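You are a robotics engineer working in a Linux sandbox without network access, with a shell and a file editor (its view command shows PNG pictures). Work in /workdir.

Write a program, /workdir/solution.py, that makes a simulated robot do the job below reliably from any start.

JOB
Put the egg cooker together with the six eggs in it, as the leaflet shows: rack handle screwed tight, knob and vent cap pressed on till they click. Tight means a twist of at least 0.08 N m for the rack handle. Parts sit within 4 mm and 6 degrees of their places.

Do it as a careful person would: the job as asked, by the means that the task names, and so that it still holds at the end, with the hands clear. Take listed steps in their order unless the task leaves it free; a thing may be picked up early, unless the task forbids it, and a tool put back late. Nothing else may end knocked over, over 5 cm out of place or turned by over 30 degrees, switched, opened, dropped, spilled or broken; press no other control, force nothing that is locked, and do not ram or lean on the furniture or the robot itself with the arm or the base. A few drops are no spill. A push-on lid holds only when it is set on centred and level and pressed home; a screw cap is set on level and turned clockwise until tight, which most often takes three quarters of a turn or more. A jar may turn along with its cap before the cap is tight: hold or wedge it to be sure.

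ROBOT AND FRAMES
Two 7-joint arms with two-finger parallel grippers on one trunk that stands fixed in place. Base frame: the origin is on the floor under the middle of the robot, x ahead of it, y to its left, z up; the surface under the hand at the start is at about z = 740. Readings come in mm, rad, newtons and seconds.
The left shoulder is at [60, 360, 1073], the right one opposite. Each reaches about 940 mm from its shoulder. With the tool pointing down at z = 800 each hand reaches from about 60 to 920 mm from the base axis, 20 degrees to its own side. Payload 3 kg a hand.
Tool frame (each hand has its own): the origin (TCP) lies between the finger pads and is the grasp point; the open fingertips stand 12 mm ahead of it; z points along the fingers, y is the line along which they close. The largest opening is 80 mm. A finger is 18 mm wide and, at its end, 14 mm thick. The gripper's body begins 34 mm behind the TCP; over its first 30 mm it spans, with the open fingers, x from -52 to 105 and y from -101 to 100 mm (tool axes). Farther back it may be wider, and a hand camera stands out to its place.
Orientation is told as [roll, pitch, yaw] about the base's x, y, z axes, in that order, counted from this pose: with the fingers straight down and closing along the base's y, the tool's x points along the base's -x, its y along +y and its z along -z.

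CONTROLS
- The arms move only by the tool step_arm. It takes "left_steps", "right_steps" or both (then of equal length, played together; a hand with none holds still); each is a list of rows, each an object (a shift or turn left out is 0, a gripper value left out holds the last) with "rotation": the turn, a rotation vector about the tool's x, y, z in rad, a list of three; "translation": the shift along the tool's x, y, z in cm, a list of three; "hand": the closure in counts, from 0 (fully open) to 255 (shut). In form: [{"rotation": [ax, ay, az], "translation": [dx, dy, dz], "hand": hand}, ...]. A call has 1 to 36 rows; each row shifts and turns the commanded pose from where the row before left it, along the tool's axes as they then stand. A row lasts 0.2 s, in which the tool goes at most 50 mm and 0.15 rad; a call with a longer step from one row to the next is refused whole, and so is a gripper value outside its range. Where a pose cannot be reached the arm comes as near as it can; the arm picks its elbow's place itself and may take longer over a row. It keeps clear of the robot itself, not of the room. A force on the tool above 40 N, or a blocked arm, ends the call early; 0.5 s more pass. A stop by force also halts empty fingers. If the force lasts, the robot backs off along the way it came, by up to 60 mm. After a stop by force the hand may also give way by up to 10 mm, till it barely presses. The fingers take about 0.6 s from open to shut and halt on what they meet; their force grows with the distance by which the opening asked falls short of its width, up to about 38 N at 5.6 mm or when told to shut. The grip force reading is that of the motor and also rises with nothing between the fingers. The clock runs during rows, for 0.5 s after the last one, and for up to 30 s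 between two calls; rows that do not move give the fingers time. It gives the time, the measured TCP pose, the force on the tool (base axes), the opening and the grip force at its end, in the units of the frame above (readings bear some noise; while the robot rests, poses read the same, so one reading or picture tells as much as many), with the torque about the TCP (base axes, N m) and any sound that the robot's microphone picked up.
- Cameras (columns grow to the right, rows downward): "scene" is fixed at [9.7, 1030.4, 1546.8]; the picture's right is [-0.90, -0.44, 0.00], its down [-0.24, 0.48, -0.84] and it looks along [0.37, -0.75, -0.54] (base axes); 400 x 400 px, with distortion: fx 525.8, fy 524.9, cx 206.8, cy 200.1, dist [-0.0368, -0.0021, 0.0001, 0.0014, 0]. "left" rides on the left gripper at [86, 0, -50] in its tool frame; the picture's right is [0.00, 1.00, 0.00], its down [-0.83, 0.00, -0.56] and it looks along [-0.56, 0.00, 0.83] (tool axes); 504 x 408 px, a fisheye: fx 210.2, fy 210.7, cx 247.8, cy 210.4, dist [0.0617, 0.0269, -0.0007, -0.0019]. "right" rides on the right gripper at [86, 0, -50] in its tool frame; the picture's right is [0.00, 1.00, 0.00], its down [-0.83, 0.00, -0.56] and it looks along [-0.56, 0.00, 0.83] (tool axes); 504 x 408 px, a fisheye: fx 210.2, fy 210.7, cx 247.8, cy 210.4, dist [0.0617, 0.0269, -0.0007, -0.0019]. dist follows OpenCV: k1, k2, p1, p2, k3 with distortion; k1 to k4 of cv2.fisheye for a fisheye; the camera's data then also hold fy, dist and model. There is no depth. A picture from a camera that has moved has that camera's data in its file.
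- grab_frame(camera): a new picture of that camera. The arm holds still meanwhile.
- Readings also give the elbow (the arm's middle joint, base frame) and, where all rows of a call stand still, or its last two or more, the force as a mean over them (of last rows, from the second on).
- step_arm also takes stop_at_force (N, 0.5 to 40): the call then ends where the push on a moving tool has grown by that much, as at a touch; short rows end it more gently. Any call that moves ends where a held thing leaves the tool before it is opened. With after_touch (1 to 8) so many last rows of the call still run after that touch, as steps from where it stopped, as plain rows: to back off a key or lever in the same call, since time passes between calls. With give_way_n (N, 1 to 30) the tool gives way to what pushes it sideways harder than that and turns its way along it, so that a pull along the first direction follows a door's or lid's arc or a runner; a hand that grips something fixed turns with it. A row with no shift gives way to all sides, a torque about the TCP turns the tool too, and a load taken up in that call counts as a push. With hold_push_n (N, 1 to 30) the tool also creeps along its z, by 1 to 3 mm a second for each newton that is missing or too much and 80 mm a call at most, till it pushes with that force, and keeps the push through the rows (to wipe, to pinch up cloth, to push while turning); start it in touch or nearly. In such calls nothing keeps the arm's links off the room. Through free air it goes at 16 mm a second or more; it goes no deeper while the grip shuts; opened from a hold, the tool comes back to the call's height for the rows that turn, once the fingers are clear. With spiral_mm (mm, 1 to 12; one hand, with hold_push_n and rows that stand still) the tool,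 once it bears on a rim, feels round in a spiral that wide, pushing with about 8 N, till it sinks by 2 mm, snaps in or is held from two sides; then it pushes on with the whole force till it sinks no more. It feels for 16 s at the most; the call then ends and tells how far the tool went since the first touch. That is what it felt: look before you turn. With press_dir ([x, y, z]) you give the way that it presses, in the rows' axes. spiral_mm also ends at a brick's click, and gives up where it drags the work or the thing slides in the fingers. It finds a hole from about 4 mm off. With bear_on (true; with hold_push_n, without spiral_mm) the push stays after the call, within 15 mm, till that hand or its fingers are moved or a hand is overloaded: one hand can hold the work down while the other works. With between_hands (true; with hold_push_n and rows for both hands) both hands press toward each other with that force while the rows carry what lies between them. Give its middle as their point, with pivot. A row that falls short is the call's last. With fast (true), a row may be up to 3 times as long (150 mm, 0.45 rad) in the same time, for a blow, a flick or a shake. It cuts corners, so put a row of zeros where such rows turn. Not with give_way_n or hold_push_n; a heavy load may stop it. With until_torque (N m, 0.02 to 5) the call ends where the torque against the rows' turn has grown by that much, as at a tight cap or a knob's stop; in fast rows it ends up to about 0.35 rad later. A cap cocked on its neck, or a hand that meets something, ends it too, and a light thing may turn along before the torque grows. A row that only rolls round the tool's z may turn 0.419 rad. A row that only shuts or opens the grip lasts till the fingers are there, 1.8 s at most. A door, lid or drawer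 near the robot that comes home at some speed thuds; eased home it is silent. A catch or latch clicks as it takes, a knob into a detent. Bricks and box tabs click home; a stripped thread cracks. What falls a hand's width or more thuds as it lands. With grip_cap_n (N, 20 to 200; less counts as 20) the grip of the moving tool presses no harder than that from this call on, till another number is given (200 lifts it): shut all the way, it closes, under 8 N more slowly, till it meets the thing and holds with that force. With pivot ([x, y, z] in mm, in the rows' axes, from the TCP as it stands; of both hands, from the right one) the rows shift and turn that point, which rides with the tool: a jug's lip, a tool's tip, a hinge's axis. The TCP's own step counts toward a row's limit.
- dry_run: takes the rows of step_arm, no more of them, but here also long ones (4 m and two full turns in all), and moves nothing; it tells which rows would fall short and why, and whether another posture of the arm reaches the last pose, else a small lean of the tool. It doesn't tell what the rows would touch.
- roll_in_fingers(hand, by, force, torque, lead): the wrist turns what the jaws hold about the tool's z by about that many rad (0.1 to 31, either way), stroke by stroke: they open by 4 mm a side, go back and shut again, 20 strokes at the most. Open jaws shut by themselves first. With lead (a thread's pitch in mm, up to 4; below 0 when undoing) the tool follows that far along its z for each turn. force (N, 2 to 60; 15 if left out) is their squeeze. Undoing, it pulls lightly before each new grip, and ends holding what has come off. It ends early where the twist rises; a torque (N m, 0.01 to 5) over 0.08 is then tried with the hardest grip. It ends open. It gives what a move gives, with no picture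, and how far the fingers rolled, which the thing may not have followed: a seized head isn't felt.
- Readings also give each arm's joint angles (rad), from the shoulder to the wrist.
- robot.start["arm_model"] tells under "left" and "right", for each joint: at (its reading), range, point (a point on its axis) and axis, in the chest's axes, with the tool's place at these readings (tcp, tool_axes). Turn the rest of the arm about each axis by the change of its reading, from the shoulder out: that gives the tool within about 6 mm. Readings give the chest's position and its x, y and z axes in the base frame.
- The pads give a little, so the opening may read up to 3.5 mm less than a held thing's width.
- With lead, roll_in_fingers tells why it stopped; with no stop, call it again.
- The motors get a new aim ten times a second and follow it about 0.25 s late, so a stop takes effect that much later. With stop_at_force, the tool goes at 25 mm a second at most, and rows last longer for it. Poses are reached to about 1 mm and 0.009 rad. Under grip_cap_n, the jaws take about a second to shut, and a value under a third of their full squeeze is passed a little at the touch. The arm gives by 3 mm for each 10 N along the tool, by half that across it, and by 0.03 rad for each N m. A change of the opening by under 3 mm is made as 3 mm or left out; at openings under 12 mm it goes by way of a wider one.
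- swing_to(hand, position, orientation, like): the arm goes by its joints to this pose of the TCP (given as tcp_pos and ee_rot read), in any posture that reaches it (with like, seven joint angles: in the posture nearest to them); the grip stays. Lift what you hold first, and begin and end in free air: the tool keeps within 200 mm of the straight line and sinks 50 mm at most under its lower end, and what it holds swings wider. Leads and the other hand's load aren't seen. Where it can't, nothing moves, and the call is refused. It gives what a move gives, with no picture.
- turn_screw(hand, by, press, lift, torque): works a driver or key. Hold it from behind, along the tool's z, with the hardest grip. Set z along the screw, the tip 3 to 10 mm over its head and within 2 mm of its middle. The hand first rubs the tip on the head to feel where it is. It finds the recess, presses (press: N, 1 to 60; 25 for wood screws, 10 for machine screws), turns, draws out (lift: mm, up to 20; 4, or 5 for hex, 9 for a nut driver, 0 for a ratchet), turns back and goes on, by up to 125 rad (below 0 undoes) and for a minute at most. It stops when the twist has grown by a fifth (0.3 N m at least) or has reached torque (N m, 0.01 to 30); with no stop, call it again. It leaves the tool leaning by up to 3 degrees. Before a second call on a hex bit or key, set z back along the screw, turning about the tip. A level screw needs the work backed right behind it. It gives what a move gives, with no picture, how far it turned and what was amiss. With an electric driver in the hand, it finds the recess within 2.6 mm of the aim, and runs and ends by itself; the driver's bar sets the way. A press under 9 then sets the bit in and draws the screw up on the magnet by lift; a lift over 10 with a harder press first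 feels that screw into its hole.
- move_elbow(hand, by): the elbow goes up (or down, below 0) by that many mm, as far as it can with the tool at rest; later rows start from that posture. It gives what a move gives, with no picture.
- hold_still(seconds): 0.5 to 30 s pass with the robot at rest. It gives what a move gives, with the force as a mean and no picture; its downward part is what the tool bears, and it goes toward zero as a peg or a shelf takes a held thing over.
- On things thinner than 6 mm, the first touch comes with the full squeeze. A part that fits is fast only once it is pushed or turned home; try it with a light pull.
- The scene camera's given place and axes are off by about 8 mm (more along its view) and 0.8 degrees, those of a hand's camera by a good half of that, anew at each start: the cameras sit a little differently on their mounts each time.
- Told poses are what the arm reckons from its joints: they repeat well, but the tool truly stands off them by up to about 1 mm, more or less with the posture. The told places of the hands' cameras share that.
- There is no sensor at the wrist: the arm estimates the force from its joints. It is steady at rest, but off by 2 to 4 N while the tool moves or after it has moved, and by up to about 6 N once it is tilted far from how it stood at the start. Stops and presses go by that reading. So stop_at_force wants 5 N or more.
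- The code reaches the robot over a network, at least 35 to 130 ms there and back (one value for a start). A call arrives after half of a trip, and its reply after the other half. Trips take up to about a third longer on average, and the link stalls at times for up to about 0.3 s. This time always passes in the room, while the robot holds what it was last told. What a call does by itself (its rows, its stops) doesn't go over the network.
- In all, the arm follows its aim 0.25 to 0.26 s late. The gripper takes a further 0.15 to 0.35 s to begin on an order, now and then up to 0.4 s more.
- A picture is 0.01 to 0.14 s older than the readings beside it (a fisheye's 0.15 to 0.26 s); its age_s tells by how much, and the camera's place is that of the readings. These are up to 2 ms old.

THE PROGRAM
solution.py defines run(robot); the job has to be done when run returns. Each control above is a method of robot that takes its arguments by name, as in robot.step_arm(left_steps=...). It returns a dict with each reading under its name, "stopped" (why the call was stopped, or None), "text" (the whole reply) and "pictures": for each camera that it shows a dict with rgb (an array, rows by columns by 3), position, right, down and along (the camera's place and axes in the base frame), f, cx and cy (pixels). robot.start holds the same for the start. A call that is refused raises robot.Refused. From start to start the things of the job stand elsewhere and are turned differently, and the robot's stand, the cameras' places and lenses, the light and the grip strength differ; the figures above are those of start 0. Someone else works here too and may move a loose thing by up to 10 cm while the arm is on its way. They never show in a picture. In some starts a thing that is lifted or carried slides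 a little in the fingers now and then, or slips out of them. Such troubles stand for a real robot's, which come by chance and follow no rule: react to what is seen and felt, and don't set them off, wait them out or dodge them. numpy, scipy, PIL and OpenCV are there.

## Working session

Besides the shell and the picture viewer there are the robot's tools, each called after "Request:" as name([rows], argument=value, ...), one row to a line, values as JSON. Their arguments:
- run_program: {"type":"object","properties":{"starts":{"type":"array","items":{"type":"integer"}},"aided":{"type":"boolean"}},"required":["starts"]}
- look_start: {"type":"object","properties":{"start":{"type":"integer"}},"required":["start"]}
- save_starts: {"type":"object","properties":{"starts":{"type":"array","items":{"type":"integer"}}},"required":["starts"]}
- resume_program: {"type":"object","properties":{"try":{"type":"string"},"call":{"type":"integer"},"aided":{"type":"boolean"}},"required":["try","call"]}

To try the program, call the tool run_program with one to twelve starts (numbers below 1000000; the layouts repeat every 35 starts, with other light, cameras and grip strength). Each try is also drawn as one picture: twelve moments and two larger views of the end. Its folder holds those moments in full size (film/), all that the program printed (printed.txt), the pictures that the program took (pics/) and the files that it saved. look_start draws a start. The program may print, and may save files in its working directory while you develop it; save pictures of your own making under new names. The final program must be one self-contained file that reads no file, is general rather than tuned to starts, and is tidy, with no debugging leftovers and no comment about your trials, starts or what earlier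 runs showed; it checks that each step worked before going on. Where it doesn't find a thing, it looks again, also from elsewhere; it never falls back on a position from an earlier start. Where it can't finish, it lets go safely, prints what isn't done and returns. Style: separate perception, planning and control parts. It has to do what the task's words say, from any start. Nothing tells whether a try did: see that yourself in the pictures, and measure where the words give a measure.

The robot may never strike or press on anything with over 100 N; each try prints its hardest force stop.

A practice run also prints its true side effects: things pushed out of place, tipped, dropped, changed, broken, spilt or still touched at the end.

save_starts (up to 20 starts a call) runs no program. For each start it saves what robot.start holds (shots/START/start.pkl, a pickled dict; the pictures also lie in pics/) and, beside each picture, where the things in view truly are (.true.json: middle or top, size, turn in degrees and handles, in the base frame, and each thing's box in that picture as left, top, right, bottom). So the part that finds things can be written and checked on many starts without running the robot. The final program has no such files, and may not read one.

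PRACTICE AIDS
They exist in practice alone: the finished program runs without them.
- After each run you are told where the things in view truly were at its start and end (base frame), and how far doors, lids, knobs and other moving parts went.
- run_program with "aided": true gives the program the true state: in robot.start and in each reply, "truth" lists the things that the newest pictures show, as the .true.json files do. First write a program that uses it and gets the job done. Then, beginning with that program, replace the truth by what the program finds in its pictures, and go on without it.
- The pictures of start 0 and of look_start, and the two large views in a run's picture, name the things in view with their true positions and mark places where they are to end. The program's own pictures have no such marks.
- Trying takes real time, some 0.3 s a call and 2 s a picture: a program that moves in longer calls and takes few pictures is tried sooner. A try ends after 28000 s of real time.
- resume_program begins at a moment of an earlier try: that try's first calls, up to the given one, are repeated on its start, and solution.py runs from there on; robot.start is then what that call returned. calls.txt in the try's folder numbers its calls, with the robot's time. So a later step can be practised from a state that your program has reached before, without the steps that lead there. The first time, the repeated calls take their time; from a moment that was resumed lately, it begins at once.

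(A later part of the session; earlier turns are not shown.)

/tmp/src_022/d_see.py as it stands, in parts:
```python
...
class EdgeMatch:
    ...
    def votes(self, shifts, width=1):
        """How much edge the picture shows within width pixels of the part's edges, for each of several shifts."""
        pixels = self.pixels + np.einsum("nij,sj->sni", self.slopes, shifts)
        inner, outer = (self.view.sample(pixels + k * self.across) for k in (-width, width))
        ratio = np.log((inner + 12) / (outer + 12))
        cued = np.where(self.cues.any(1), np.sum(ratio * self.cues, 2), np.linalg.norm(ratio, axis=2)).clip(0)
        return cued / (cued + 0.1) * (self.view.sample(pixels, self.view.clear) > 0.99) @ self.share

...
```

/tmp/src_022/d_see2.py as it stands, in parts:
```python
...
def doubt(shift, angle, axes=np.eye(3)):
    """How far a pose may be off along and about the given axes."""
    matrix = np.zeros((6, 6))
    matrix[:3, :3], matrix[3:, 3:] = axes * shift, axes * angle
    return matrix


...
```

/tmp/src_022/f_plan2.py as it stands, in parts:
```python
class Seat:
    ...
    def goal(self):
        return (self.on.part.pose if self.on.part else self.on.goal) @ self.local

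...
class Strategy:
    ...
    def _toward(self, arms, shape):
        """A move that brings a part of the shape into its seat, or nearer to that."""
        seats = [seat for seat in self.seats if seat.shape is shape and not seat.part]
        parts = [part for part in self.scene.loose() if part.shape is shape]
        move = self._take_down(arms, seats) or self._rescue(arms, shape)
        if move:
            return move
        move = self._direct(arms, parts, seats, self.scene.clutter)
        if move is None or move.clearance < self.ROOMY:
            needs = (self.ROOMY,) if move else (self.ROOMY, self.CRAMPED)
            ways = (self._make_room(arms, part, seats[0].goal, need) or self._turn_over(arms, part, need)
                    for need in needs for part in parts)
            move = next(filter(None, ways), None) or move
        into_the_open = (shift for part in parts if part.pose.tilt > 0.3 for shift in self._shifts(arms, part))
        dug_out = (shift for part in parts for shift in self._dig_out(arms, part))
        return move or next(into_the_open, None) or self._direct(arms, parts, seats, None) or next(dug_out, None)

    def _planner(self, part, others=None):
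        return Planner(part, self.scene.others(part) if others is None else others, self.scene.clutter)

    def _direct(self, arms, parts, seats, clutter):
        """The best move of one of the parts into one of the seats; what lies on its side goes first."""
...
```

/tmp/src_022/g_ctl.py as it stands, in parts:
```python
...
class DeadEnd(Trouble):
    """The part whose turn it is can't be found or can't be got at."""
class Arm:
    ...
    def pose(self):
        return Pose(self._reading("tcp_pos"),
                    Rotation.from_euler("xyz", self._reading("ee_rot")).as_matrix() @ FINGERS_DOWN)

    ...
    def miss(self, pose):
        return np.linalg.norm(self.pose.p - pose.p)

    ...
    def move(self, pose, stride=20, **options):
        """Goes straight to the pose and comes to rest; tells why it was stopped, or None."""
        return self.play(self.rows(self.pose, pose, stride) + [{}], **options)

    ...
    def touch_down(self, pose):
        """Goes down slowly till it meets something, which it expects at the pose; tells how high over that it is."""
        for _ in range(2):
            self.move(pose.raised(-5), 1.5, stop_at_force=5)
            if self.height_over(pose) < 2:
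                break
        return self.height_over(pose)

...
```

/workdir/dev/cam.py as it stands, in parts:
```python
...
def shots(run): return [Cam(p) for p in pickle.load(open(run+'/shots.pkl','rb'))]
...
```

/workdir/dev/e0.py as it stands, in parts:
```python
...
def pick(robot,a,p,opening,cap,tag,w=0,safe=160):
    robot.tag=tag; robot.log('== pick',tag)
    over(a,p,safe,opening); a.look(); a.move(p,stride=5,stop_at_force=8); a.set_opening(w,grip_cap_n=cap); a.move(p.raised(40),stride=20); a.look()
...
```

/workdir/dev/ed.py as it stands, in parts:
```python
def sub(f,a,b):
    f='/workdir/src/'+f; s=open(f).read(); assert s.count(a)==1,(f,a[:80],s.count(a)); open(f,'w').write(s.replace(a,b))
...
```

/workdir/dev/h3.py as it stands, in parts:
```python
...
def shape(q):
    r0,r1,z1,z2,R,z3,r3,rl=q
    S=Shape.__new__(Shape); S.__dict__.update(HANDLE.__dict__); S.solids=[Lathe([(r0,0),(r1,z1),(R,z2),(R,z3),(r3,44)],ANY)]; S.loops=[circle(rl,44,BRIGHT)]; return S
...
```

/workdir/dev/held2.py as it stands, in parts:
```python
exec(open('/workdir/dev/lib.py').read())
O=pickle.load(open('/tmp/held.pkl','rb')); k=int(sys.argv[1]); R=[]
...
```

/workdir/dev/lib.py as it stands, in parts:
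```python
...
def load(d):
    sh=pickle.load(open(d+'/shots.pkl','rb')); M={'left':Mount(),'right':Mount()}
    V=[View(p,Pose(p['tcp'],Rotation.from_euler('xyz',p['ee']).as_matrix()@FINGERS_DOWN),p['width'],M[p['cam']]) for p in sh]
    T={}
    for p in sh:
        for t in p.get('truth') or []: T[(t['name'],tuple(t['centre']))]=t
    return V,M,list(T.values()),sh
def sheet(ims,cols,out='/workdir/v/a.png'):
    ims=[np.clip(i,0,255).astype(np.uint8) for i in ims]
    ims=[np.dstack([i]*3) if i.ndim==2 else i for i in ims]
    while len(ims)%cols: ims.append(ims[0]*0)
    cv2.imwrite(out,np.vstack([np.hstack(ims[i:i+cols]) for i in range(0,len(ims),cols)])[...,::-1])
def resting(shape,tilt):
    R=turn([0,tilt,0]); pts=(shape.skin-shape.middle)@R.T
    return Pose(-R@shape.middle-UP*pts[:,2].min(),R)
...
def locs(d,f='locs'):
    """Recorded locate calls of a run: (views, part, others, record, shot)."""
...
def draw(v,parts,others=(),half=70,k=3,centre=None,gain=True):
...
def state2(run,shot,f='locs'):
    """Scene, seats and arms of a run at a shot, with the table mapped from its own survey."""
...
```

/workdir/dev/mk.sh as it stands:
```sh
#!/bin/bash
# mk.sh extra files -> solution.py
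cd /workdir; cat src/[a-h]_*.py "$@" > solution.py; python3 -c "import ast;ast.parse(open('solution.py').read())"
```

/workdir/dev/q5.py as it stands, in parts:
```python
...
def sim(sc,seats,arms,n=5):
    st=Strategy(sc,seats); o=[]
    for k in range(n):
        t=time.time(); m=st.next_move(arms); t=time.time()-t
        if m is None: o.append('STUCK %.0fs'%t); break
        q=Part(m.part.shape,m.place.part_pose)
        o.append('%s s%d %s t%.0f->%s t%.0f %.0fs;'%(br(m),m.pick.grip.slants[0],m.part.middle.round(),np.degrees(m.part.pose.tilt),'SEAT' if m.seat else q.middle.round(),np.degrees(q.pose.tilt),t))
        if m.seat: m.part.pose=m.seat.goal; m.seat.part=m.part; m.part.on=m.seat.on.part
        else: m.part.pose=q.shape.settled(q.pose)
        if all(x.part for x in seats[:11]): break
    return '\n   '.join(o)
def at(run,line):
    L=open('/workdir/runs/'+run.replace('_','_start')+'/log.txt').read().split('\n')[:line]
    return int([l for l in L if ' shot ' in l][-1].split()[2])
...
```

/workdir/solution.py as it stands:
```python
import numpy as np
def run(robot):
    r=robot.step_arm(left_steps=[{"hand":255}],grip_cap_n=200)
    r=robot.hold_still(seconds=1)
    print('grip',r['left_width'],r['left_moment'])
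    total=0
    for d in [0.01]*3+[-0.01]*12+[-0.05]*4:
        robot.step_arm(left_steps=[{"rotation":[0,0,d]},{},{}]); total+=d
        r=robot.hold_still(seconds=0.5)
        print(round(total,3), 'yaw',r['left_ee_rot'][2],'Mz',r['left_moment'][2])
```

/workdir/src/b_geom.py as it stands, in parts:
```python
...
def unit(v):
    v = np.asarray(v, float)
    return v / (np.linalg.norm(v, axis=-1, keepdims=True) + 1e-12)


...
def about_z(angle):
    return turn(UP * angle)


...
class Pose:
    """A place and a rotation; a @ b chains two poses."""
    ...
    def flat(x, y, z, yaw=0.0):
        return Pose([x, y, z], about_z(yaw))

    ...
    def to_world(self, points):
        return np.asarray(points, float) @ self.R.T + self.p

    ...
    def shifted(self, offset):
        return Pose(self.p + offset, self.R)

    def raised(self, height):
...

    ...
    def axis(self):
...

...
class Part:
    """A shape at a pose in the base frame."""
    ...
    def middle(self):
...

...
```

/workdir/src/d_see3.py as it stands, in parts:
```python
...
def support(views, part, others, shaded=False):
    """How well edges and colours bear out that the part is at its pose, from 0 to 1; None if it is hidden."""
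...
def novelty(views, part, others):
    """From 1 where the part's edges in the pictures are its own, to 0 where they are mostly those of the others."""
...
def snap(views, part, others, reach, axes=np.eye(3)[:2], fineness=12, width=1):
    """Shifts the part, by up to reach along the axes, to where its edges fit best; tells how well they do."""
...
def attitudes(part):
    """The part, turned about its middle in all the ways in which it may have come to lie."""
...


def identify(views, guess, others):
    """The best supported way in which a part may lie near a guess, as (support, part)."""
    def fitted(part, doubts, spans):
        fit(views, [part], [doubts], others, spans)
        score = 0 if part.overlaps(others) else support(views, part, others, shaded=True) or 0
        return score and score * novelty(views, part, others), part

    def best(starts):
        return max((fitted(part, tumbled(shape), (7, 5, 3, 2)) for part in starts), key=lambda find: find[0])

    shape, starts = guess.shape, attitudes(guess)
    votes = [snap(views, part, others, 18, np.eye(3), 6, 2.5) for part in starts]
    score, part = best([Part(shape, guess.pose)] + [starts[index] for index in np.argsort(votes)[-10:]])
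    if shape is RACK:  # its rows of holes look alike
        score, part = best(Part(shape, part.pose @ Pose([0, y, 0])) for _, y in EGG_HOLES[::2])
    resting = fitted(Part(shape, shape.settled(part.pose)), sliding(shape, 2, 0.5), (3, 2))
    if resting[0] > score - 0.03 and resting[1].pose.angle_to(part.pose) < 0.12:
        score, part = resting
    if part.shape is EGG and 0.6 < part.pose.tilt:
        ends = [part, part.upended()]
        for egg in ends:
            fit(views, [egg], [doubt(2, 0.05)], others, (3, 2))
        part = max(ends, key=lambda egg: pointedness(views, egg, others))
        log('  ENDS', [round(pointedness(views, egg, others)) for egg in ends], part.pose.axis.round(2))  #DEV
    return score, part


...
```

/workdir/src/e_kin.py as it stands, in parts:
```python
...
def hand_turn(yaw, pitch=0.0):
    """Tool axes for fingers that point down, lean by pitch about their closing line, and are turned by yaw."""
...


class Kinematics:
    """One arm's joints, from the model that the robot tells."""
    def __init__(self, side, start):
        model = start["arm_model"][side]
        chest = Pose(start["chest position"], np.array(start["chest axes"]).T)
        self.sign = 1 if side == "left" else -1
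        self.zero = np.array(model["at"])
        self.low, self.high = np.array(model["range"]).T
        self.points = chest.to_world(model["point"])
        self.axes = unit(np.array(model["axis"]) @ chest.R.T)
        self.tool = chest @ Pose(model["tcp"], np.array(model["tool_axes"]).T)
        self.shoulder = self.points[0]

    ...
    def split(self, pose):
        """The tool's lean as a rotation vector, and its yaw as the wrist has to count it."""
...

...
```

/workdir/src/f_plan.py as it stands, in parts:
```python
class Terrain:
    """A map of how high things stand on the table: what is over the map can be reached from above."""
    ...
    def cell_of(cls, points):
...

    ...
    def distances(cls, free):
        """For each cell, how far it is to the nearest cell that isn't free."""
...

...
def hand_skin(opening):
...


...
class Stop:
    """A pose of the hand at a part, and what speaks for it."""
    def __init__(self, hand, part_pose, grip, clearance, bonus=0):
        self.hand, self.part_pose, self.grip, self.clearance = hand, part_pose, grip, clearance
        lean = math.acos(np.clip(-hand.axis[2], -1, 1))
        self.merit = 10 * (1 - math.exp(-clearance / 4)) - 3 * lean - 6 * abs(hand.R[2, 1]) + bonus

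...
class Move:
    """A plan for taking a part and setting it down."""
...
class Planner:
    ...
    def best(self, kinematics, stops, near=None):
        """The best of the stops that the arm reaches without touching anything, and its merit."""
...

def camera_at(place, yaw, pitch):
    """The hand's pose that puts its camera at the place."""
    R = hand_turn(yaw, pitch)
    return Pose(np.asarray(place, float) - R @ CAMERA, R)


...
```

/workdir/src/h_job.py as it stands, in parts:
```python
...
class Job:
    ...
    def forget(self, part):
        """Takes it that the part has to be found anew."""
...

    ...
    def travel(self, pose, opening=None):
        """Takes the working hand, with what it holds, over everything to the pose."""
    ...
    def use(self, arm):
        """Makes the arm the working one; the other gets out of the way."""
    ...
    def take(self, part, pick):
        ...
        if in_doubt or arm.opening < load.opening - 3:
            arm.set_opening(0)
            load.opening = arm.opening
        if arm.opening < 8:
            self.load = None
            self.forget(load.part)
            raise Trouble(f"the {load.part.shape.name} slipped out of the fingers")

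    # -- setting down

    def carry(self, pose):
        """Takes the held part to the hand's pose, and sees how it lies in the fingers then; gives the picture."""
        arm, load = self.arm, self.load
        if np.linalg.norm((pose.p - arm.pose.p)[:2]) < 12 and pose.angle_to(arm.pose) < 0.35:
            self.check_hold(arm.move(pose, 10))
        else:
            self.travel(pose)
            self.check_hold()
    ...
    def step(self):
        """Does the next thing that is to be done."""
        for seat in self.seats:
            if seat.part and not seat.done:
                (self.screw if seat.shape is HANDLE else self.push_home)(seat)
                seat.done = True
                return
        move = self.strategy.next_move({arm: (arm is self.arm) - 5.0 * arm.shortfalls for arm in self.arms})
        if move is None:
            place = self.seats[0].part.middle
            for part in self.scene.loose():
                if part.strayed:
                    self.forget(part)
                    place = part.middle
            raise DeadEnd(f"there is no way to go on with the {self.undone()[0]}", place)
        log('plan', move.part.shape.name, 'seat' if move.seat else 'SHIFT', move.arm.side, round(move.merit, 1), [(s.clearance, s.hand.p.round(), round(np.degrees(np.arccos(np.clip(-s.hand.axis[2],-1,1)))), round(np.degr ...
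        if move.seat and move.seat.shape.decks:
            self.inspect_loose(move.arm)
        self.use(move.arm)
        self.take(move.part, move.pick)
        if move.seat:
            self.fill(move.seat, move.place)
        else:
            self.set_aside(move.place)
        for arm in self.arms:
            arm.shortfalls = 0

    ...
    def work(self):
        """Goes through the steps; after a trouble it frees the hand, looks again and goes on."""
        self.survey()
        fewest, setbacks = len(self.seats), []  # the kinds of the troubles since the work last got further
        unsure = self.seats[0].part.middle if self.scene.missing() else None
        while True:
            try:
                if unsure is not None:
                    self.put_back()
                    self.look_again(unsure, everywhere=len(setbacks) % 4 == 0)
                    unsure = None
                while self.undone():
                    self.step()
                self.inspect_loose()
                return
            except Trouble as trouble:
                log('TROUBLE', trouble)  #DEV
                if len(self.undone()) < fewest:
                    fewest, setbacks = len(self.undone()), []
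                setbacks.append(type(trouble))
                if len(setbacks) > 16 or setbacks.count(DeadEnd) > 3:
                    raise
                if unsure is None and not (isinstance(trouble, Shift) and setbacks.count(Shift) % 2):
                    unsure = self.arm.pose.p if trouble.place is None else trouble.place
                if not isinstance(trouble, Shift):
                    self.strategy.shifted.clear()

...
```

```bash
cd /workdir; OMP_NUM_THREADS=1 python3 dev/q5.py 022_55:184; cat dev/inj.py dev/inj_cfg.py; tail -8 dev/lib.py
```

```text
022_55:184 [('rack handle', array([ 492., -106.,  753.]), 79)] missing [] seated 4
   STUCK 9s

import random as _rd
_KEYS={0: (487.5, 199.1, 1089.7), 1: (531.0, 292.1, 1034.1), 2: (497.0, 349.1, 1058.6), 3: (507.7, 233.5, 1022.8), 4: (502.6, 128.4, 1094.7), 5: (540.3, 128.4, 1023.1), 6: (572.9, 209.0, 1084.2), 7: (594.3, 255.9, 1036.5), 8: (606.8, 272.7, 1043.6), 9: (565.6, 301.4, 1070.6), 10: (640.5, 233.2, 1055.5), 11: (501.6, 193.7, 1047.4), 12: (502.3, 230.6, 1037.0), 13: (606.9, 200.6, 1023.6), 14: (642.1, 211.5, 1056.6), 15: (597.4, 151.0, 1027.5), 16: (583.7, 199.2, 1051.6), 17: (554.1, 388.4, 1053.6), 18: (511.2, 268.6, 1057.0), 19: (598.8, 143.9, 1067.8), 20: (492.7, 188.6, 1093.2), 21: (461.4, 275.5, 1006.5), 22: (637.0, 122.0, 1099.1), 23: (520.6, 312.6, 1030.7)}
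_JOB=[]; _INJ={}
_ji=Job.__init__
def _jinit(s,robot):
    _ji(s,robot); _JOB.append(s); k=tuple(robot.start['left_tcp_pos']); n=next((a for a,b in _KEYS.items() if b==k),None)
    _INJ.update(rng=_rd.Random(hash(k)+SALT),on=n not in SPARE,count=0)
Job.__init__=_jinit
_hop=Arm.hop
def _hop2(s,way,end,*a):
    job=_JOB[0]; L=job.load; rng=_INJ['rng']
    if L and _INJ['on'] and _INJ['count']<MOST and len(way)>3 and rng.random()<RATE.get(L.part.shape.name,RATE[None]):
        ks=list(range(1,len(way)-1))
        if L.part.shape is EGG:
            R=job.seats[3].part
            def ok(p):
                e=Part(EGG,p@L.in_hand); q=R.pose.to_local(e.middle)
                return e.floor<TABLE+30 or abs(q[0])<45 and abs(q[1])<70 and e.floor<TABLE+75
            ks=[k for k in ks if ok(way[k]) and ok(way[k+1])]
        if ks:
            k=rng.choice(ks); _INJ['count']+=1
            rows=(s.rows(s.pose,way[0],25)+[{}])+[r for leg in zip(way[:k],way[1:k+1]) for r in s.rows(*leg,30,arc=True)]
            more=s.rows(way[k],way[k+1],30,arc=True); rows[-1]['hand']=s.counts(min(80,L.opening+12))
            s.play(rows+more+[{}]); e=Part(L.part.shape,way[k+1]@L.in_hand)
            log('INJECT',e.shape.name,e.middle.round(),'fall',round(e.floor-TABLE),s.reply.get('heard'))
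            s.move(s.pose.raised(12))
            raise Trouble('injected')
    return _hop(s,way,end,*a)
Arm.hop=_hop2

SALT=2; SPARE=(); MOST=4; RATE={None:0.3,'egg':0.0,'poaching cup':0.4,'rack':0.1,'water beaker':0.2,'timer knob':0.2,'rack handle':0.2,'vent cap':0.4}
        for p in sc.of(x.shape):
            if x.on.part and np.linalg.norm(p.pose.p-x.goal.p)<7 and not p.on: x.part=p; p.on=x.on.part; break
    st=pickle.load(open('/workdir/shots/%d/start.pkl'%(int(run.split('_')[1])%35),'rb'))
    return sc,seats,{A('left',st):0,A('right',st):0}
def plan_map(sc,k=1):
    T=Terrain(sc.parts); h=((T.heights-TABLE).clip(0,150)*1.2+70)*(T.heights>TABLE)
    im=np.dstack([h+60*sc.table*(h==0),h+40*sc.table*(h==0),h]); im[sc.clutter]=im[sc.clutter]*0.5+(0,0,140)
    return im[100:600,60:560][::-1,::-1]
```

```bash
cd /workdir; ls dev | tr '\n' ' '; sed -n 176,192p runs/022_start55/log.txt | cut -c1-200; grep -h "stop_at_force': 5" runs/021_start80/log.txt | grep touch | cut -c1-170 | sed -n 1,8p
```

```text
cal.pkl cal_old.pkl cam.py clut0.pkl clut1.pkl clut10.pkl clut11.pkl clut12.pkl clut13.pkl clut14.pkl clut15.pkl clut16.pkl clut17.pkl clut18.pkl clut19.pkl clut2.pkl clut20.pkl clut21.pkl clut22.pkl clut23.pkl clut3.pkl clut4.pkl clut5.pkl clut6.pkl clut7.pkl clut8.pkl clut9.pkl crop.py dbg.py dims.pkl dims.py e0.py e1.py e2.py e3.py e4.py ed.py eggs.py elb.py f1.py f2.py f3.py f4.py f5.py f6.py f7.py f8.py h1.py h2.py h3.py held.py held2.py hm.py inj.py inj_cfg.py k1.py k2.py l1.py lg.sh lib.py m1.py m2.py m3.py m4.py mk.sh mont.py mv.py odd.py p1.py p2.py q1.py q2.py q3.py q4.py q5.py q6.py q7.py q8.py q9.py r1.py seat.py see.py sh.py shapes_dev.py slide.py t.py t10.py t11.py t12.py t13.py t2.py t3.py t4.py t5.py t6.py t7.py t8.py t9.py tab.py tr.py x_desc.py x_drop.py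 xlib.py #117 step r 15  t297.5 [482.8, -97.0, 820.1] [-0.1, 0.1, -39.0] F [-1.1, 0.1, 2.4] w 80.0 g 0.1  
#118 shot 33 right 
#119 step r 22  t302.6 [490.3, -117.9, 817.6] [-0.3, 0.0, 75.3] F [-1.2, 0.1, 1.5] w 80.0 g 0.0  
#120 shot 34 right 
#121 step r 13  t305.9 [501.6, -115.5, 820.1] [0.1, -0.1, 132.8] F [-1.4, 0.2, 1.2] w 80.0 g 0.0  
#122 shot 35 right 
#123 step r 15  t309.7 [420.2, -118.8, 809.6] [0.0, 0.2, -170.0] F [-1.8, -0.5, 0.1] w 80.0 g 0.0  
#124 shot 36 right 
> EXAMINED rack handle 0.58 [ 493. -106.  749.] [ 492.4 -105.7  752.9] 79
> TROUBLE there is no way to go on with the rack handle
#125 step r 12  t327.9 [421.4, -119.0, 1019.9] [-0.1, 0.2, -170.0] F [0.1, -0.7, -0.4] w 80.0 g 0.0  
#126 step r 26  t333.8 [400.9, -520.3, 1079.6] [0.0, 0.0, 0.0] F [-0.1, 1.1, 0.5] w 80.0 g 0.0  
#127 swin r 0 {'position': [400.0, -520.0, 1080.0], 'orientation': [0, 0, 0], 'like': [-0.4386894199051351, -0.5432133781141094, 6.725145873558261e-07, 2.5811254436027538, 2.4792204467121663e-05, 1.10
#128 step r 12  t341.9 [493.1, -105.5, 950.0] [-0.3, 5.9, -15.5] F [-0.9, 0.3, 1.0] w 80.0 g 0.0  
#129 shot 37 right 
#130 step r 13  t345.2 [492.6, -105.2, 951.0] [0.0, 5.7, 76.5] F [-1.5, -0.4, 0.5] w 80.0 g 0.0  
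#131 shot 38 right 
#32 step r 16 {'stop_at_force': 5} t94.8 [419.0, -20.8, 791.7] [0.3, -0.2, 20.1] F [0.7, 1.0, 1.3] w 27.3 g 27.9 stopped in row 10 (right hand): touch 
#33 step r 8 {'stop_at_force': 5} t96.1 [418.8, -20.8, 789.9] [0.3, -0.2, 20.1] F [1.6, 1.0, 1.0] w 27.3 g 28.0 stopped in row 3 (right hand): touch 
#48 step r 18 {'stop_at_force': 5} t126.8 [419.1, -98.8, 810.6] [0.3, 0.6, 20.2] F [0.4, 0.4, 1.2] w 31.7 g 17.9 stopped in row 15 (right hand): touch 
#67 step r 20 {'stop_at_force': 5} t157.8 [532.4, -59.7, 814.7] [0.3, 0.1, 89.9] F [0.6, 1.7, 1.2] w 15.6 g 27.5 stopped in row 18 (right hand): touch 
#81 step r 17 {'stop_at_force': 5} t179.5 [532.7, -58.6, 861.7] [-0.4, 0.4, 70.1] F [0.3, -0.3, 1.8] w 26.5 g 27.8 stopped in row 12 (right hand): touch 
#82 step r 7 {'stop_at_force': 5} t180.7 [532.6, -58.8, 861.6] [-0.5, 0.7, 70.1] F [0.6, -0.8, 1.2] w 26.5 g 28.1 stopped in row 3 (right hand): touch 
#106 step r 13 {'stop_at_force': 5} t303.9 [494.5, -60.0, 817.4] [-0.3, 10.0, 151.4] F [0.5, 2.0, 0.8] w 41.3 g 18.2 stopped in row 11 (right hand): touch 
#122 step r 13 {'stop_at_force': 5} t335.7 [569.1, -57.8, 816.9] [0.1, 9.4, 31.4] F [0.4, 0.0, 2.4] w 41.6 g 18.3 stopped in row 11 (right hand): touch 
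```

```bash
cd /workdir; cat > /tmp/e.py <<'EOF'
exec(open('/workdir/dev/ed.py').read())
sub('f_plan.py','''

def camera_at(place, yaw, pitch):''','''
    def drags(self, arms, table):
        """Moves that draw the part toward the open under the tips of the shut fingers, the best first."""
        part, free = self.part, table & (self.terrain.heights < TABLE)
        room, skin, points = Terrain.distances(free) - Terrain.distances(~free), hand_skin(0), part.skin
        top = points[points[:, 2] > points[:, 2].max() - 0.5].mean(0)

        def openness(way):
            return sum(np.percentile(room[Terrain.cell_of(points + share * way)], 5) for share in (0.25, 0.5, 1))

        ways = sorted((40 * about_z(yaw)[:, 0] for yaw in np.radians(range(0, 360, 20))), key=openness, reverse=True)
        for way in (way for way in ways if openness(way) > openness(0 * way) + 10):
            hands = [Pose(top + 12 * UP, hand_turn(yaw)) for yaw in np.radians(range(0, 360, 10))]
            swept = np.array([np.concatenate([hand.to_world(skin) + share * way for share in (0, 0.5, 1)])
                              for hand in hands])
            stops = [Stop(hand, part.pose, None, clearance, 3 * abs(hand.R[:, 1] @ unit(way)))
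                     for hand, clearance in zip(hands, self.terrain.clearance(swept)) if clearance > 0]
            for arm in sorted(arms, key=lambda arm: np.linalg.norm(top - arm.kinematics.shoulder)):
                merit, start = self.best(arm.kinematics, stops)
                if start:
                    end = Stop(start.hand.shifted(way), part.pose.shifted(way), None, start.clearance)
                    yield Move(part, arm, start, end, merit)


def camera_at(place, yaw, pitch):''')
sub('f_plan.py','''        self.hand, self.part_pose, self.grip, self.clearance = hand, part_pose, grip, clearance
''','''        self.hand, self.part_pose, self.clearance = hand, part_pose, clearance
        self.grip = grip  # none where the fingertips only bear on the part
''')
sub('f_plan2.py','''        return move or next(into_the_open, None) or self._direct(arms, parts, seats, None) or next(dug_out, None)
''','''        drawn_out = (drag for part in parts if part.floor < TABLE + 22
                     for drag in self._planner(part).drags(arms, self.scene.table))
        return (move or next(into_the_open, None) or self._direct(arms, parts, seats, None)
                or next(itertools.chain(dug_out, drawn_out), None))
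''')
sub('h_job.py','''    # -- setting down
''','''    def draw_out(self, move):
        """Draws a part that the fingers can't get round along the table; it has to be found anew then."""
        arm = self.arm
        self.travel(move.pick.hand.raised(10), 0)
        arm.touch_down(move.pick.hand)
        arm.move(arm.pose.raised(-1.5))
        arm.move(arm.pose.shifted(move.place.hand.p - move.pick.hand.p), 3, stop_at_force=12)
        arm.move(arm.pose.raised(30))
        self.forget(move.part)
        raise DeadEnd(f"the {move.part.shape.name} can't be taken where it lies")

    # -- setting down
''')
sub('h_job.py','''        self.use(move.arm)
        self.take(move.part, move.pick)
''','''        self.use(move.arm)
        if move.pick.grip is None:
            self.draw_out(move)
        self.take(move.part, move.pick)
''')
sub('h_job.py','''setbacks.count(DeadEnd) > 3''','''setbacks.count(DeadEnd) > 5''')
EOF
python3 /tmp/e.py; sed -i 's/m.pick.grip.slants\[0\]/m.pick.grip.slants[0] if m.pick.grip else -1/' dev/q5.py;  OMP_NUM_THREADS=1 python3 dev/q5.py 022_55:184
cat > dev/mkres.py <<'EOF'
# mkres.py run logline [exam]: writes dev/res.py, which restores the job's knowledge at that line for resume_program
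__name__='x'
exec(open('/workdir/dev/q5.py').read())
import base64,zlib
run,line=sys.argv[1],int(sys.argv[2]); f=sys.argv[3] if len(sys.argv)>3 else 'locs'
sc,seats,arms=state2(run,at(run,line),f); d='/workdir/runs/'+run.replace('_','_start')
st=pickle.load(open('/workdir/shots/%d/start.pkl'%(int(run.split('_')[1])%35),'rb'))
S=dict(parts=[(p.shape.name,p.pose.p.tolist(),p.pose.R.tolist()) for p in sc.parts],table=np.packbits(sc.table).tobytes(),clutter=np.packbits(sc.clutter).tobytes(),
  mounts={c:(v.mount.error.tolist(),v.mount.table_tint.tolist()) for c,v in (('left',sc.V[0]),('right',sc.V[5]))},start={k:st[k] for k in ('arm_model','chest position','chest axes')})
open('/workdir/dev/res.py','w').write('''
import base64,zlib,pickle
_S=pickle.loads(zlib.decompress(base64.b64decode(%r)))
def _survey(s):
    SH={x.name:x for x in (BASE,RACK,TIER,LID,CUP,KNOB,CAP,BEAKER,EGG,HANDLE,LEAFLET)}; sc=s.scene
    sc.parts=[Part(SH[n],Pose(p,R)) for n,p,R in _S['parts']]
    sc.table,sc.clutter=(np.unpackbits(np.frombuffer(_S[k],np.uint8)).reshape(800,1000)>0 for k in ('table','clutter'))
    for a in s.arms: a.mount.error,a.mount.table_tint=map(np.array,_S['mounts'][a.side])
    s.arm=min(s.arms,key=lambda a:-a.miss(a.rest))
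    s.seats[0].part=sc.of(BASE)[0]; s.seats[0].done=True
    for x in s.seats[1:]:
        for p in sc.of(x.shape):
            if x.on.part and np.linalg.norm(p.pose.p-x.goal.p)<7 and not p.on: x.part=p; p.on=x.on.part; x.done=True; break
    _HOOK(s)
_HOOK=lambda s:None
Job.survey=_survey
_ki=Kinematics.__init__
Kinematics.__init__=lambda s,side,start:_ki(s,side,start if 'arm_model' in start else _S['start'])
'''%base64.b64encode(zlib.compress(pickle.dumps(S))))
EOF
OMP_NUM_THREADS=1 python3 dev/mkres.py 022_55 184 exam; ls -la dev/res.py
```

```text
022_55:184 [('rack handle', array([ 492., -106.,  753.]), 79)] missing [] seated 4
   rack handle r c6.0/6.0 l0/0 s-1 [ 492. -106.  753.] t79->[ 472. -140.  753.] t79 10s;
   rack handle r c18.0/18.0 l1/80 s0 [ 472. -140.  752.] t79->SEAT t0 0s;
   egg r c6.0/3.0 l10/10 s0 [ 555. -216.  771.] t0->SEAT t0 1s;
   egg r c4.5/3.0 l10/10 s0 [ 482. -214.  771.] t0->SEAT t0 1s;
   egg r c6.0/12.0 l0/0 s0 [ 484. -277.  771.] t0->SEAT t0 1s;
-rw-r--r-- 1 agent agent 6879 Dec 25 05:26 dev/res.py
```

```bash
cd /workdir; cat > dev/lim.py <<'EOF'

_undone=Job.undone
Job.undone=lambda s:[seat.shape.name for seat in s.seats[:LIMIT] if not seat.done]
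EOF
echo "LIMIT=5" > /tmp/l.py; dev/mk.sh dev/res.py /tmp/l.py dev/lim.py dev/dbg.py; cat dev/lg.sh
```

```text
#!/bin/bash
# lg.sh run from,to 'locates to keep'
sed -n "$2p" /workdir/runs/${1/_/_start}/log.txt | sed 's/np.float64//g; s/array//g; s/; the commanded.*//; s/\[(.stops so far.*//; s/  */ /g; s/[()]//g; s/\. / /g; s/\.,/,/g; s/\.\]/]/g; s/, / /g; s/\[ /[/g; s/poaching //; s/TROUBLE/T!/' | grep "^>\|shot" | awk -v k="${3:-zzz}" -v w="${4:-130}" '/^> locate/ && $0 !~ k {next} /injected|slipped out|> held|> lean|> touch|> find|LEAN/ && $0 !~ k {next} /shot/{printf "[%s]",$3; next}{print substr($0,2,w)}' | sed -E 's/\[([0-9]+)\](\[[0-9]+\])+\[([0-9]+)\]/[\1-\3]/'
```

Request:
resume_program(try="022_start55", call=124, aided=true)

```text
start 55: the program ran to its end; ended at 731 s after 106 calls; force stops 0; side effects: none; picture: runs/024_start55/film.png
truly, at the start (base frame, mm): egg cooker base middle [547.0, -10.0, 768.0], turned -90.0 degrees; egg rack middle [498.0, 311.0, 765.0], turned 72.0 degrees; fresh egg middle [483.0, -216.0, 772.0], turned -90.0 degrees; fresh egg middle [555.0, -216.0, 772.0], turned -90.0 degrees; fresh egg middle [483.0, -278.0, 772.0], turned -90.0 degrees; fresh egg middle [555.0, -278.0, 772.0], turned -90.0 degrees; fresh egg middle [483.0, -340.0, 772.0], turned -90.0 degrees; fresh egg middle [555.0, -340.0, 772.0], turned -90.0 degrees; upper tier middle [755.0, 243.0, 799.0], turned -108.0 degrees; poaching cup middle [715.0, 66.0, 756.0], turned -166.0 degrees; poaching cup middle [726.0, -15.0, 756.0], turned -96.0 degrees; poaching cup middle [712.0, -94.0, 756.0], turned -97.0 degrees; poaching cup middle [810.0, -63.0, 756.0], turned -103.0 degrees; cooker lid middle [702.0, -280.0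, 778.0], turned -83.0 degrees; water beaker middle [533.0, 160.0, 773.0], turned 8.0 degrees; rack handle middle [452.0, -155.0, 762.0], turned -89.0 degrees
truly, at the end (base frame, mm): egg cooker base middle [548.0, -9.0, 768.0], turned -90.0 degrees; egg rack middle [580.0, -11.0, 805.0], turned 91.0 degrees; fresh egg middle [483.0, -216.0, 772.0], turned -90.0 degrees; fresh egg middle [555.0, -216.0, 772.0], turned -90.0 degrees; fresh egg middle [483.0, -278.0, 772.0], turned -90.0 degrees; fresh egg middle [555.0, -278.0, 772.0], turned -90.0 degrees; fresh egg middle [483.0, -340.0, 772.0], turned -90.0 degrees; fresh egg middle [555.0, -340.0, 772.0], turned -90.0 degrees; upper tier middle [755.0, 243.0, 799.0], turned -108.0 degrees; poaching cup middle [715.0, 66.0, 756.0], turned -166.0 degrees; poaching cup middle [726.0, -15.0, 756.0], turned -96.0 degrees; poaching cup middle [712.0, -94.0, 756.0], turned -97.0 degrees; poaching cup middle [810.0, -63.0, 756.0], turned -103.0 degrees; cooker lid middle [702.0, -280.0, 778.0], turned -83.0 degrees; water beaker middle [466.0, -49.0, 787.0], turned 9.0 degrees; rack handle middle [580.0, -11.0, 843.0], turned -124.0 degrees
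```

```bash
cd /workdir; cut -c1-190 runs/024_start55/log.txt | sed 's/np.float64//g' | head -12; dev/lg.sh 024_55 1,200 zzz 150
```

```text
> plan rack handle SHIFT right 10.4 [(6.0, array([ 493., -122.,  782.]), 0, -20), (6.0, array([ 473., -157.,  782.]), 0, -20)]
#1 step r 36  t328.4 [493.6, -122.0, 791.2] [0.0, 0.0, -20.0] F [-0.6, 1.1, -0.3] w 0.0 g 31.1  
#2 step r 11 {'stop_at_force': 5} t330.9 [493.1, -121.7, 781.0] [0.0, 0.0, -20.0] F [-0.8, -0.6, 0.9] w 0.0 g 31.4 stopped in row 10 (right hand): touch 
#3 step r 2  t331.9 [493.1, -121.8, 780.8] [0.0, 0.0, -20.0] F [-0.9, -1.2, 2.9] w 0.0 g 31.2  
#4 step r 15 {'stop_at_force': 12} t335.5 [473.1, -156.0, 779.3] [0.0, 0.0, -20.0] F [0.9, 0.3, 0.9] w 0.0 g 31.9  
#5 step r 3  t336.7 [472.7, -155.6, 809.3] [0.0, 0.0, -20.0] F [-1.4, -0.1, 1.2] w 0.0 g 32.2  
> TROUBLE the rack handle can't be taken where it lies
#6 step r 12  t339.6 [473.0, -155.4, 1020.7] [0.0, 0.0, -20.0] F [-0.4, 0.6, 0.9] w 0.0 g 31.3  
#7 step r 3  t341.0 [473.6, -156.2, 951.6] [-0.1, 5.8, -19.4] F [-0.9, -0.7, 2.1] w 80.0 g 0.0  
#8 shot 0 right 
#9 step r 13  t344.3 [473.1, -154.7, 951.5] [-0.1, 5.6, 72.4] F [-1.1, -0.4, 1.2] w 80.0 g 0.1  
#10 shot 1 right 
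 plan rack handle SHIFT right 10.4 [6.0 [493 -122 782] 0 -20 6.0 [473 -157 782] 0 -20]
 T! the rack handle can't be taken where it lies
[0][1] guesses rack handle [0.87 [483 -120 770] 173 0.78 [480 -107 764] 127 0.52 [491 -96 760] 177 0.41 [514 -36 807] 12]
[2-5] EXAMINED rack handle 0.41 [483 -120 770] [483.1 -117.7 769 ] 176
[6-9] EXAMINED rack handle 0.42 [480 -107 764] [480.2 -104.2 761.1] 133
[10-13] EXAMINED rack handle 0.44 [491 -96 760] [489.2 -108.4 763.5] 125
[14-23] guesses rack handle [0.98 [483 -107 752] 79 0.59 [478 -132 767] 131 0.55 [486 -102 760] 44 0.18 [342 380 770] 174]
 plan rack handle SHIFT right 23.5 [9.0 [484 -120 761] 5 64 12.0 [446 169 759] 41 94]
[24] T! the rack handle isn't where it was
[25][26] guesses rack handle [1.1 [484 -106 753] 76 0.89 [485 -136 759] 96 0.61 [485 -102 764] 41 0.59 [492 -90 756] 172]
[27-30] EXAMINED rack handle 0.58 [484 -106 753] [483.9 -105.7 753.9] 79
 plan rack handle seat left 9.1 [1.5 [485 -122 762] 21 -93 9.0 [584 -8 861] 60 -160]
[31][32] threaded 4.9 [0.4 -0.3 4.9]
[33] SEATED rack handle True [-2.4 -0.3 4.6] 1.0 q3 0.333
[34] roll 18.71 True [579.2 -7.3 856.7] None
[35-37]
```

```bash
cd /workdir; cat > /tmp/t.py <<'EOF'
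exec(open('/workdir/dev/lib.py').read())
E=locs('/workdir/runs/024_start55','exam'); true=identify(E[3][0],E[3][1],E[3][2])[1]; ims=[]
for vs,g,o,L,_ in E[:3]:
    t=Part(HANDLE,true.pose); fit(vs,[t],[doubt(2,0.05)],o,(3,2)); print('true',round(support(vs,t,o,shaded=True),2),round(novelty(vs,t,o),2),t.middle.round(),t.pose.axis.round(2))
    starts=attitudes(g); votes=np.array([snap(vs,p,o,18,np.eye(3),6,2.5) for p in starts]); order=np.argsort(-votes)
    ang=np.array([np.degrees(np.arccos(p.pose.axis@true.pose.axis)) for p in starts]); dist=np.array([np.linalg.norm(p.middle-true.middle) for p in starts])
    print(' guess',g.middle.round(),[(list(order).index(i),round(votes[i],2),round(ang[i]),round(dist[i])) for i in np.argsort(ang)[:4]],votes[order[[0,9]]].round(2))
    if not ims: ims=[draw(v,[t],o,half=50,k=3) for v in vs]
sheet(ims,4)
EOF
OMP_NUM_THREADS=1 python3 /tmp/t.py | sed 's/np.float64//g'
```

```text
true 0.59 1.0 [ 484. -106.  754.] [ 0.01 -0.98  0.21]
 guess [ 483. -120.  770.] [(36, (0.6), 11, 8), (66, (0.53), 12, 5), (56, (0.56), 24, 9), (71, (0.52), 25, 17)] [0.69 0.68]
true 0.6 1.0 [ 484. -106.  754.] [ 0.01 -0.98  0.21]
 guess [ 480. -107.  764.] [(13, (0.67), 11, 2), (49, (0.6), 12, 2), (41, (0.61), 24, 8), (63, (0.56), 25, 13)] [0.72 0.68]
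true 0.6 1.0 [ 484. -106.  754.] [ 0.01 -0.98  0.21]
 guess [491. -96. 760.] [(23, (0.65), 11, 2), (59, (0.59), 12, 4), (65, (0.57), 24, 5), (82, (0.54), 25, 20)] [0.68 0.66]
```

```bash
cd /workdir; cat > /tmp/e.py <<'EOF'
exec(open('/workdir/dev/ed.py').read())
sub('d_see3.py','''def identify(views, guess, others):''','''def rests(part):
    """A round part, in all the ways in which it may rest on the table where it is."""
    shape = part.shape
    return [Part(shape, Pose.flat(*part.middle[:2], TABLE, yaw) @ shape.resting(tilt)) for tilt in shape.all_tilts
            for yaw in np.radians(range(0, 360, 15 if math.sin(tilt) > 0.1 else 360)) if not shape.symmetry]


def identify(views, guess, others):''')
sub('d_see3.py','''    shape, starts = guess.shape, attitudes(guess)
    votes = [snap(views, part, others, 18, np.eye(3), 6, 2.5) for part in starts]
    score, part = best([Part(shape, guess.pose)] + [starts[index] for index in np.argsort(votes)[-10:]])
''','''    shape = guess.shape
    leaning = sorted(attitudes(guess), key=lambda part: -snap(views, part, others, 18, np.eye(3), 6, 2.5))
    lying = sorted(rests(guess), key=lambda part: -snap(views, part, others, 20))
    score, part = best([Part(shape, guess.pose), *leaning[:10], *lying[:3]])
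''')
EOF
python3 /tmp/e.py; cat > dev/ex.py <<'EOF'
exec(open('/workdir/dev/lib.py').read())
NM={'fresh egg':EGG,'poaching cup':CUP,'water beaker':BEAKER,'rack handle':HANDLE}
for d in sorted(sum((glob.glob('/workdir/runs/'+a) for a in sys.argv[1:]),[])):
    if not os.path.exists(d+'/exam.pkl') or os.path.getsize(d+'/shots.pkl')>150e6 or not pickle.load(open(d+'/exam.pkl','rb')): continue
    same=0
    for vs,g,o,L,sh in locs(d,'exam'):
        if g.shape.symmetry: continue
        s,p=identify(vs,g,o); _,_,s0,_,m0,t0=L['out']
        T=[t for t in sh.get('truth') or [] if NM.get(t['name']) is g.shape and np.linalg.norm(np.array(t['centre'])-g.middle)<45]
        if np.linalg.norm(p.middle-m0)>2.5 or abs(np.degrees(p.pose.tilt)-t0)>8: print(d[-11:],L['views'][-1][0],g.shape.name,'old',s0,m0.round(),t0,'new',round(s,2),p.middle.round(),round(np.degrees(p.pose.tilt)),'true',[(t['centre'],t['tilt']) for t in T],flush=True)
        else: same+=1
    print(d[-11:],'same',same,flush=True)
EOF
(OMP_NUM_THREADS=1 timeout 560 python3 dev/ex.py '024_*' '020_*' > /tmp/o1 2>&1 & OMP_NUM_THREADS=1 timeout 560 python3 dev/ex.py '022_*' '021_*' > /tmp/o2 2>&1; wait); grep -hv same /tmp/o1 /tmp/o2 | cut -c1-200; grep -h same /tmp/o1 /tmp/o2 | tr '\n' ';' | sed 's/_start/_/g; s/same //g'
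```

```text
020_start43 32 egg old 0.26 [773. -83. 763.] 106 new 0.26 [773. -79. 760.] 88 true []
020_start44 81 egg old 0.19 [ 627. -113.  759.] 78 new 0.19 [ 631. -113.  761.] 73 true []
020_start44 135 egg old 0.27 [470. -97. 780.] 77 new 0.27 [467. -99. 767.] 9 true []
020_start46 75 egg old 0.17 [515. -95. 755.] 62 new 0.18 [502. -93. 759.] 90 true []
020_start47 49 water beaker old 0.24 [695. 398. 781.] 114 new 0.24 [714. 394. 754.] 84 true []
024_start55 5 rack handle old 0.41 [ 483. -118.  769.] 176 new 0.58 [ 484. -106.  754.] 79 true [([484.0, -107.0, 752.0], 78)]
024_start55 9 rack handle old 0.42 [ 480. -104.  761.] 133 new 0.59 [ 484. -106.  754.] 79 true [([484.0, -107.0, 752.0], 78)]
024_start55 13 rack handle old 0.44 [ 489. -108.  764.] 125 new 0.6 [ 484. -106.  753.] 79 true [([484.0, -107.0, 752.0], 78)]
022_start55 48 rack handle old 0.43 [ 492. -107.  761.] 133 new 0.56 [ 493. -106.  753.] 79 true [([493.0, -107.0, 752.0], 79)]
020_43 6;020_44 21;020_45 5;020_46 7;020_47 6;020_48 12;020_50 5;024_55 1;021_77 0;021_81 3;021_83 6;021_85 1;021_87 0;021_88 2;022_54 10;022_55 6;022_56 11;022_57 5;022_58 3;022_70 4;022_71 4;022_72 3;022_73 5;022_74 4;
```

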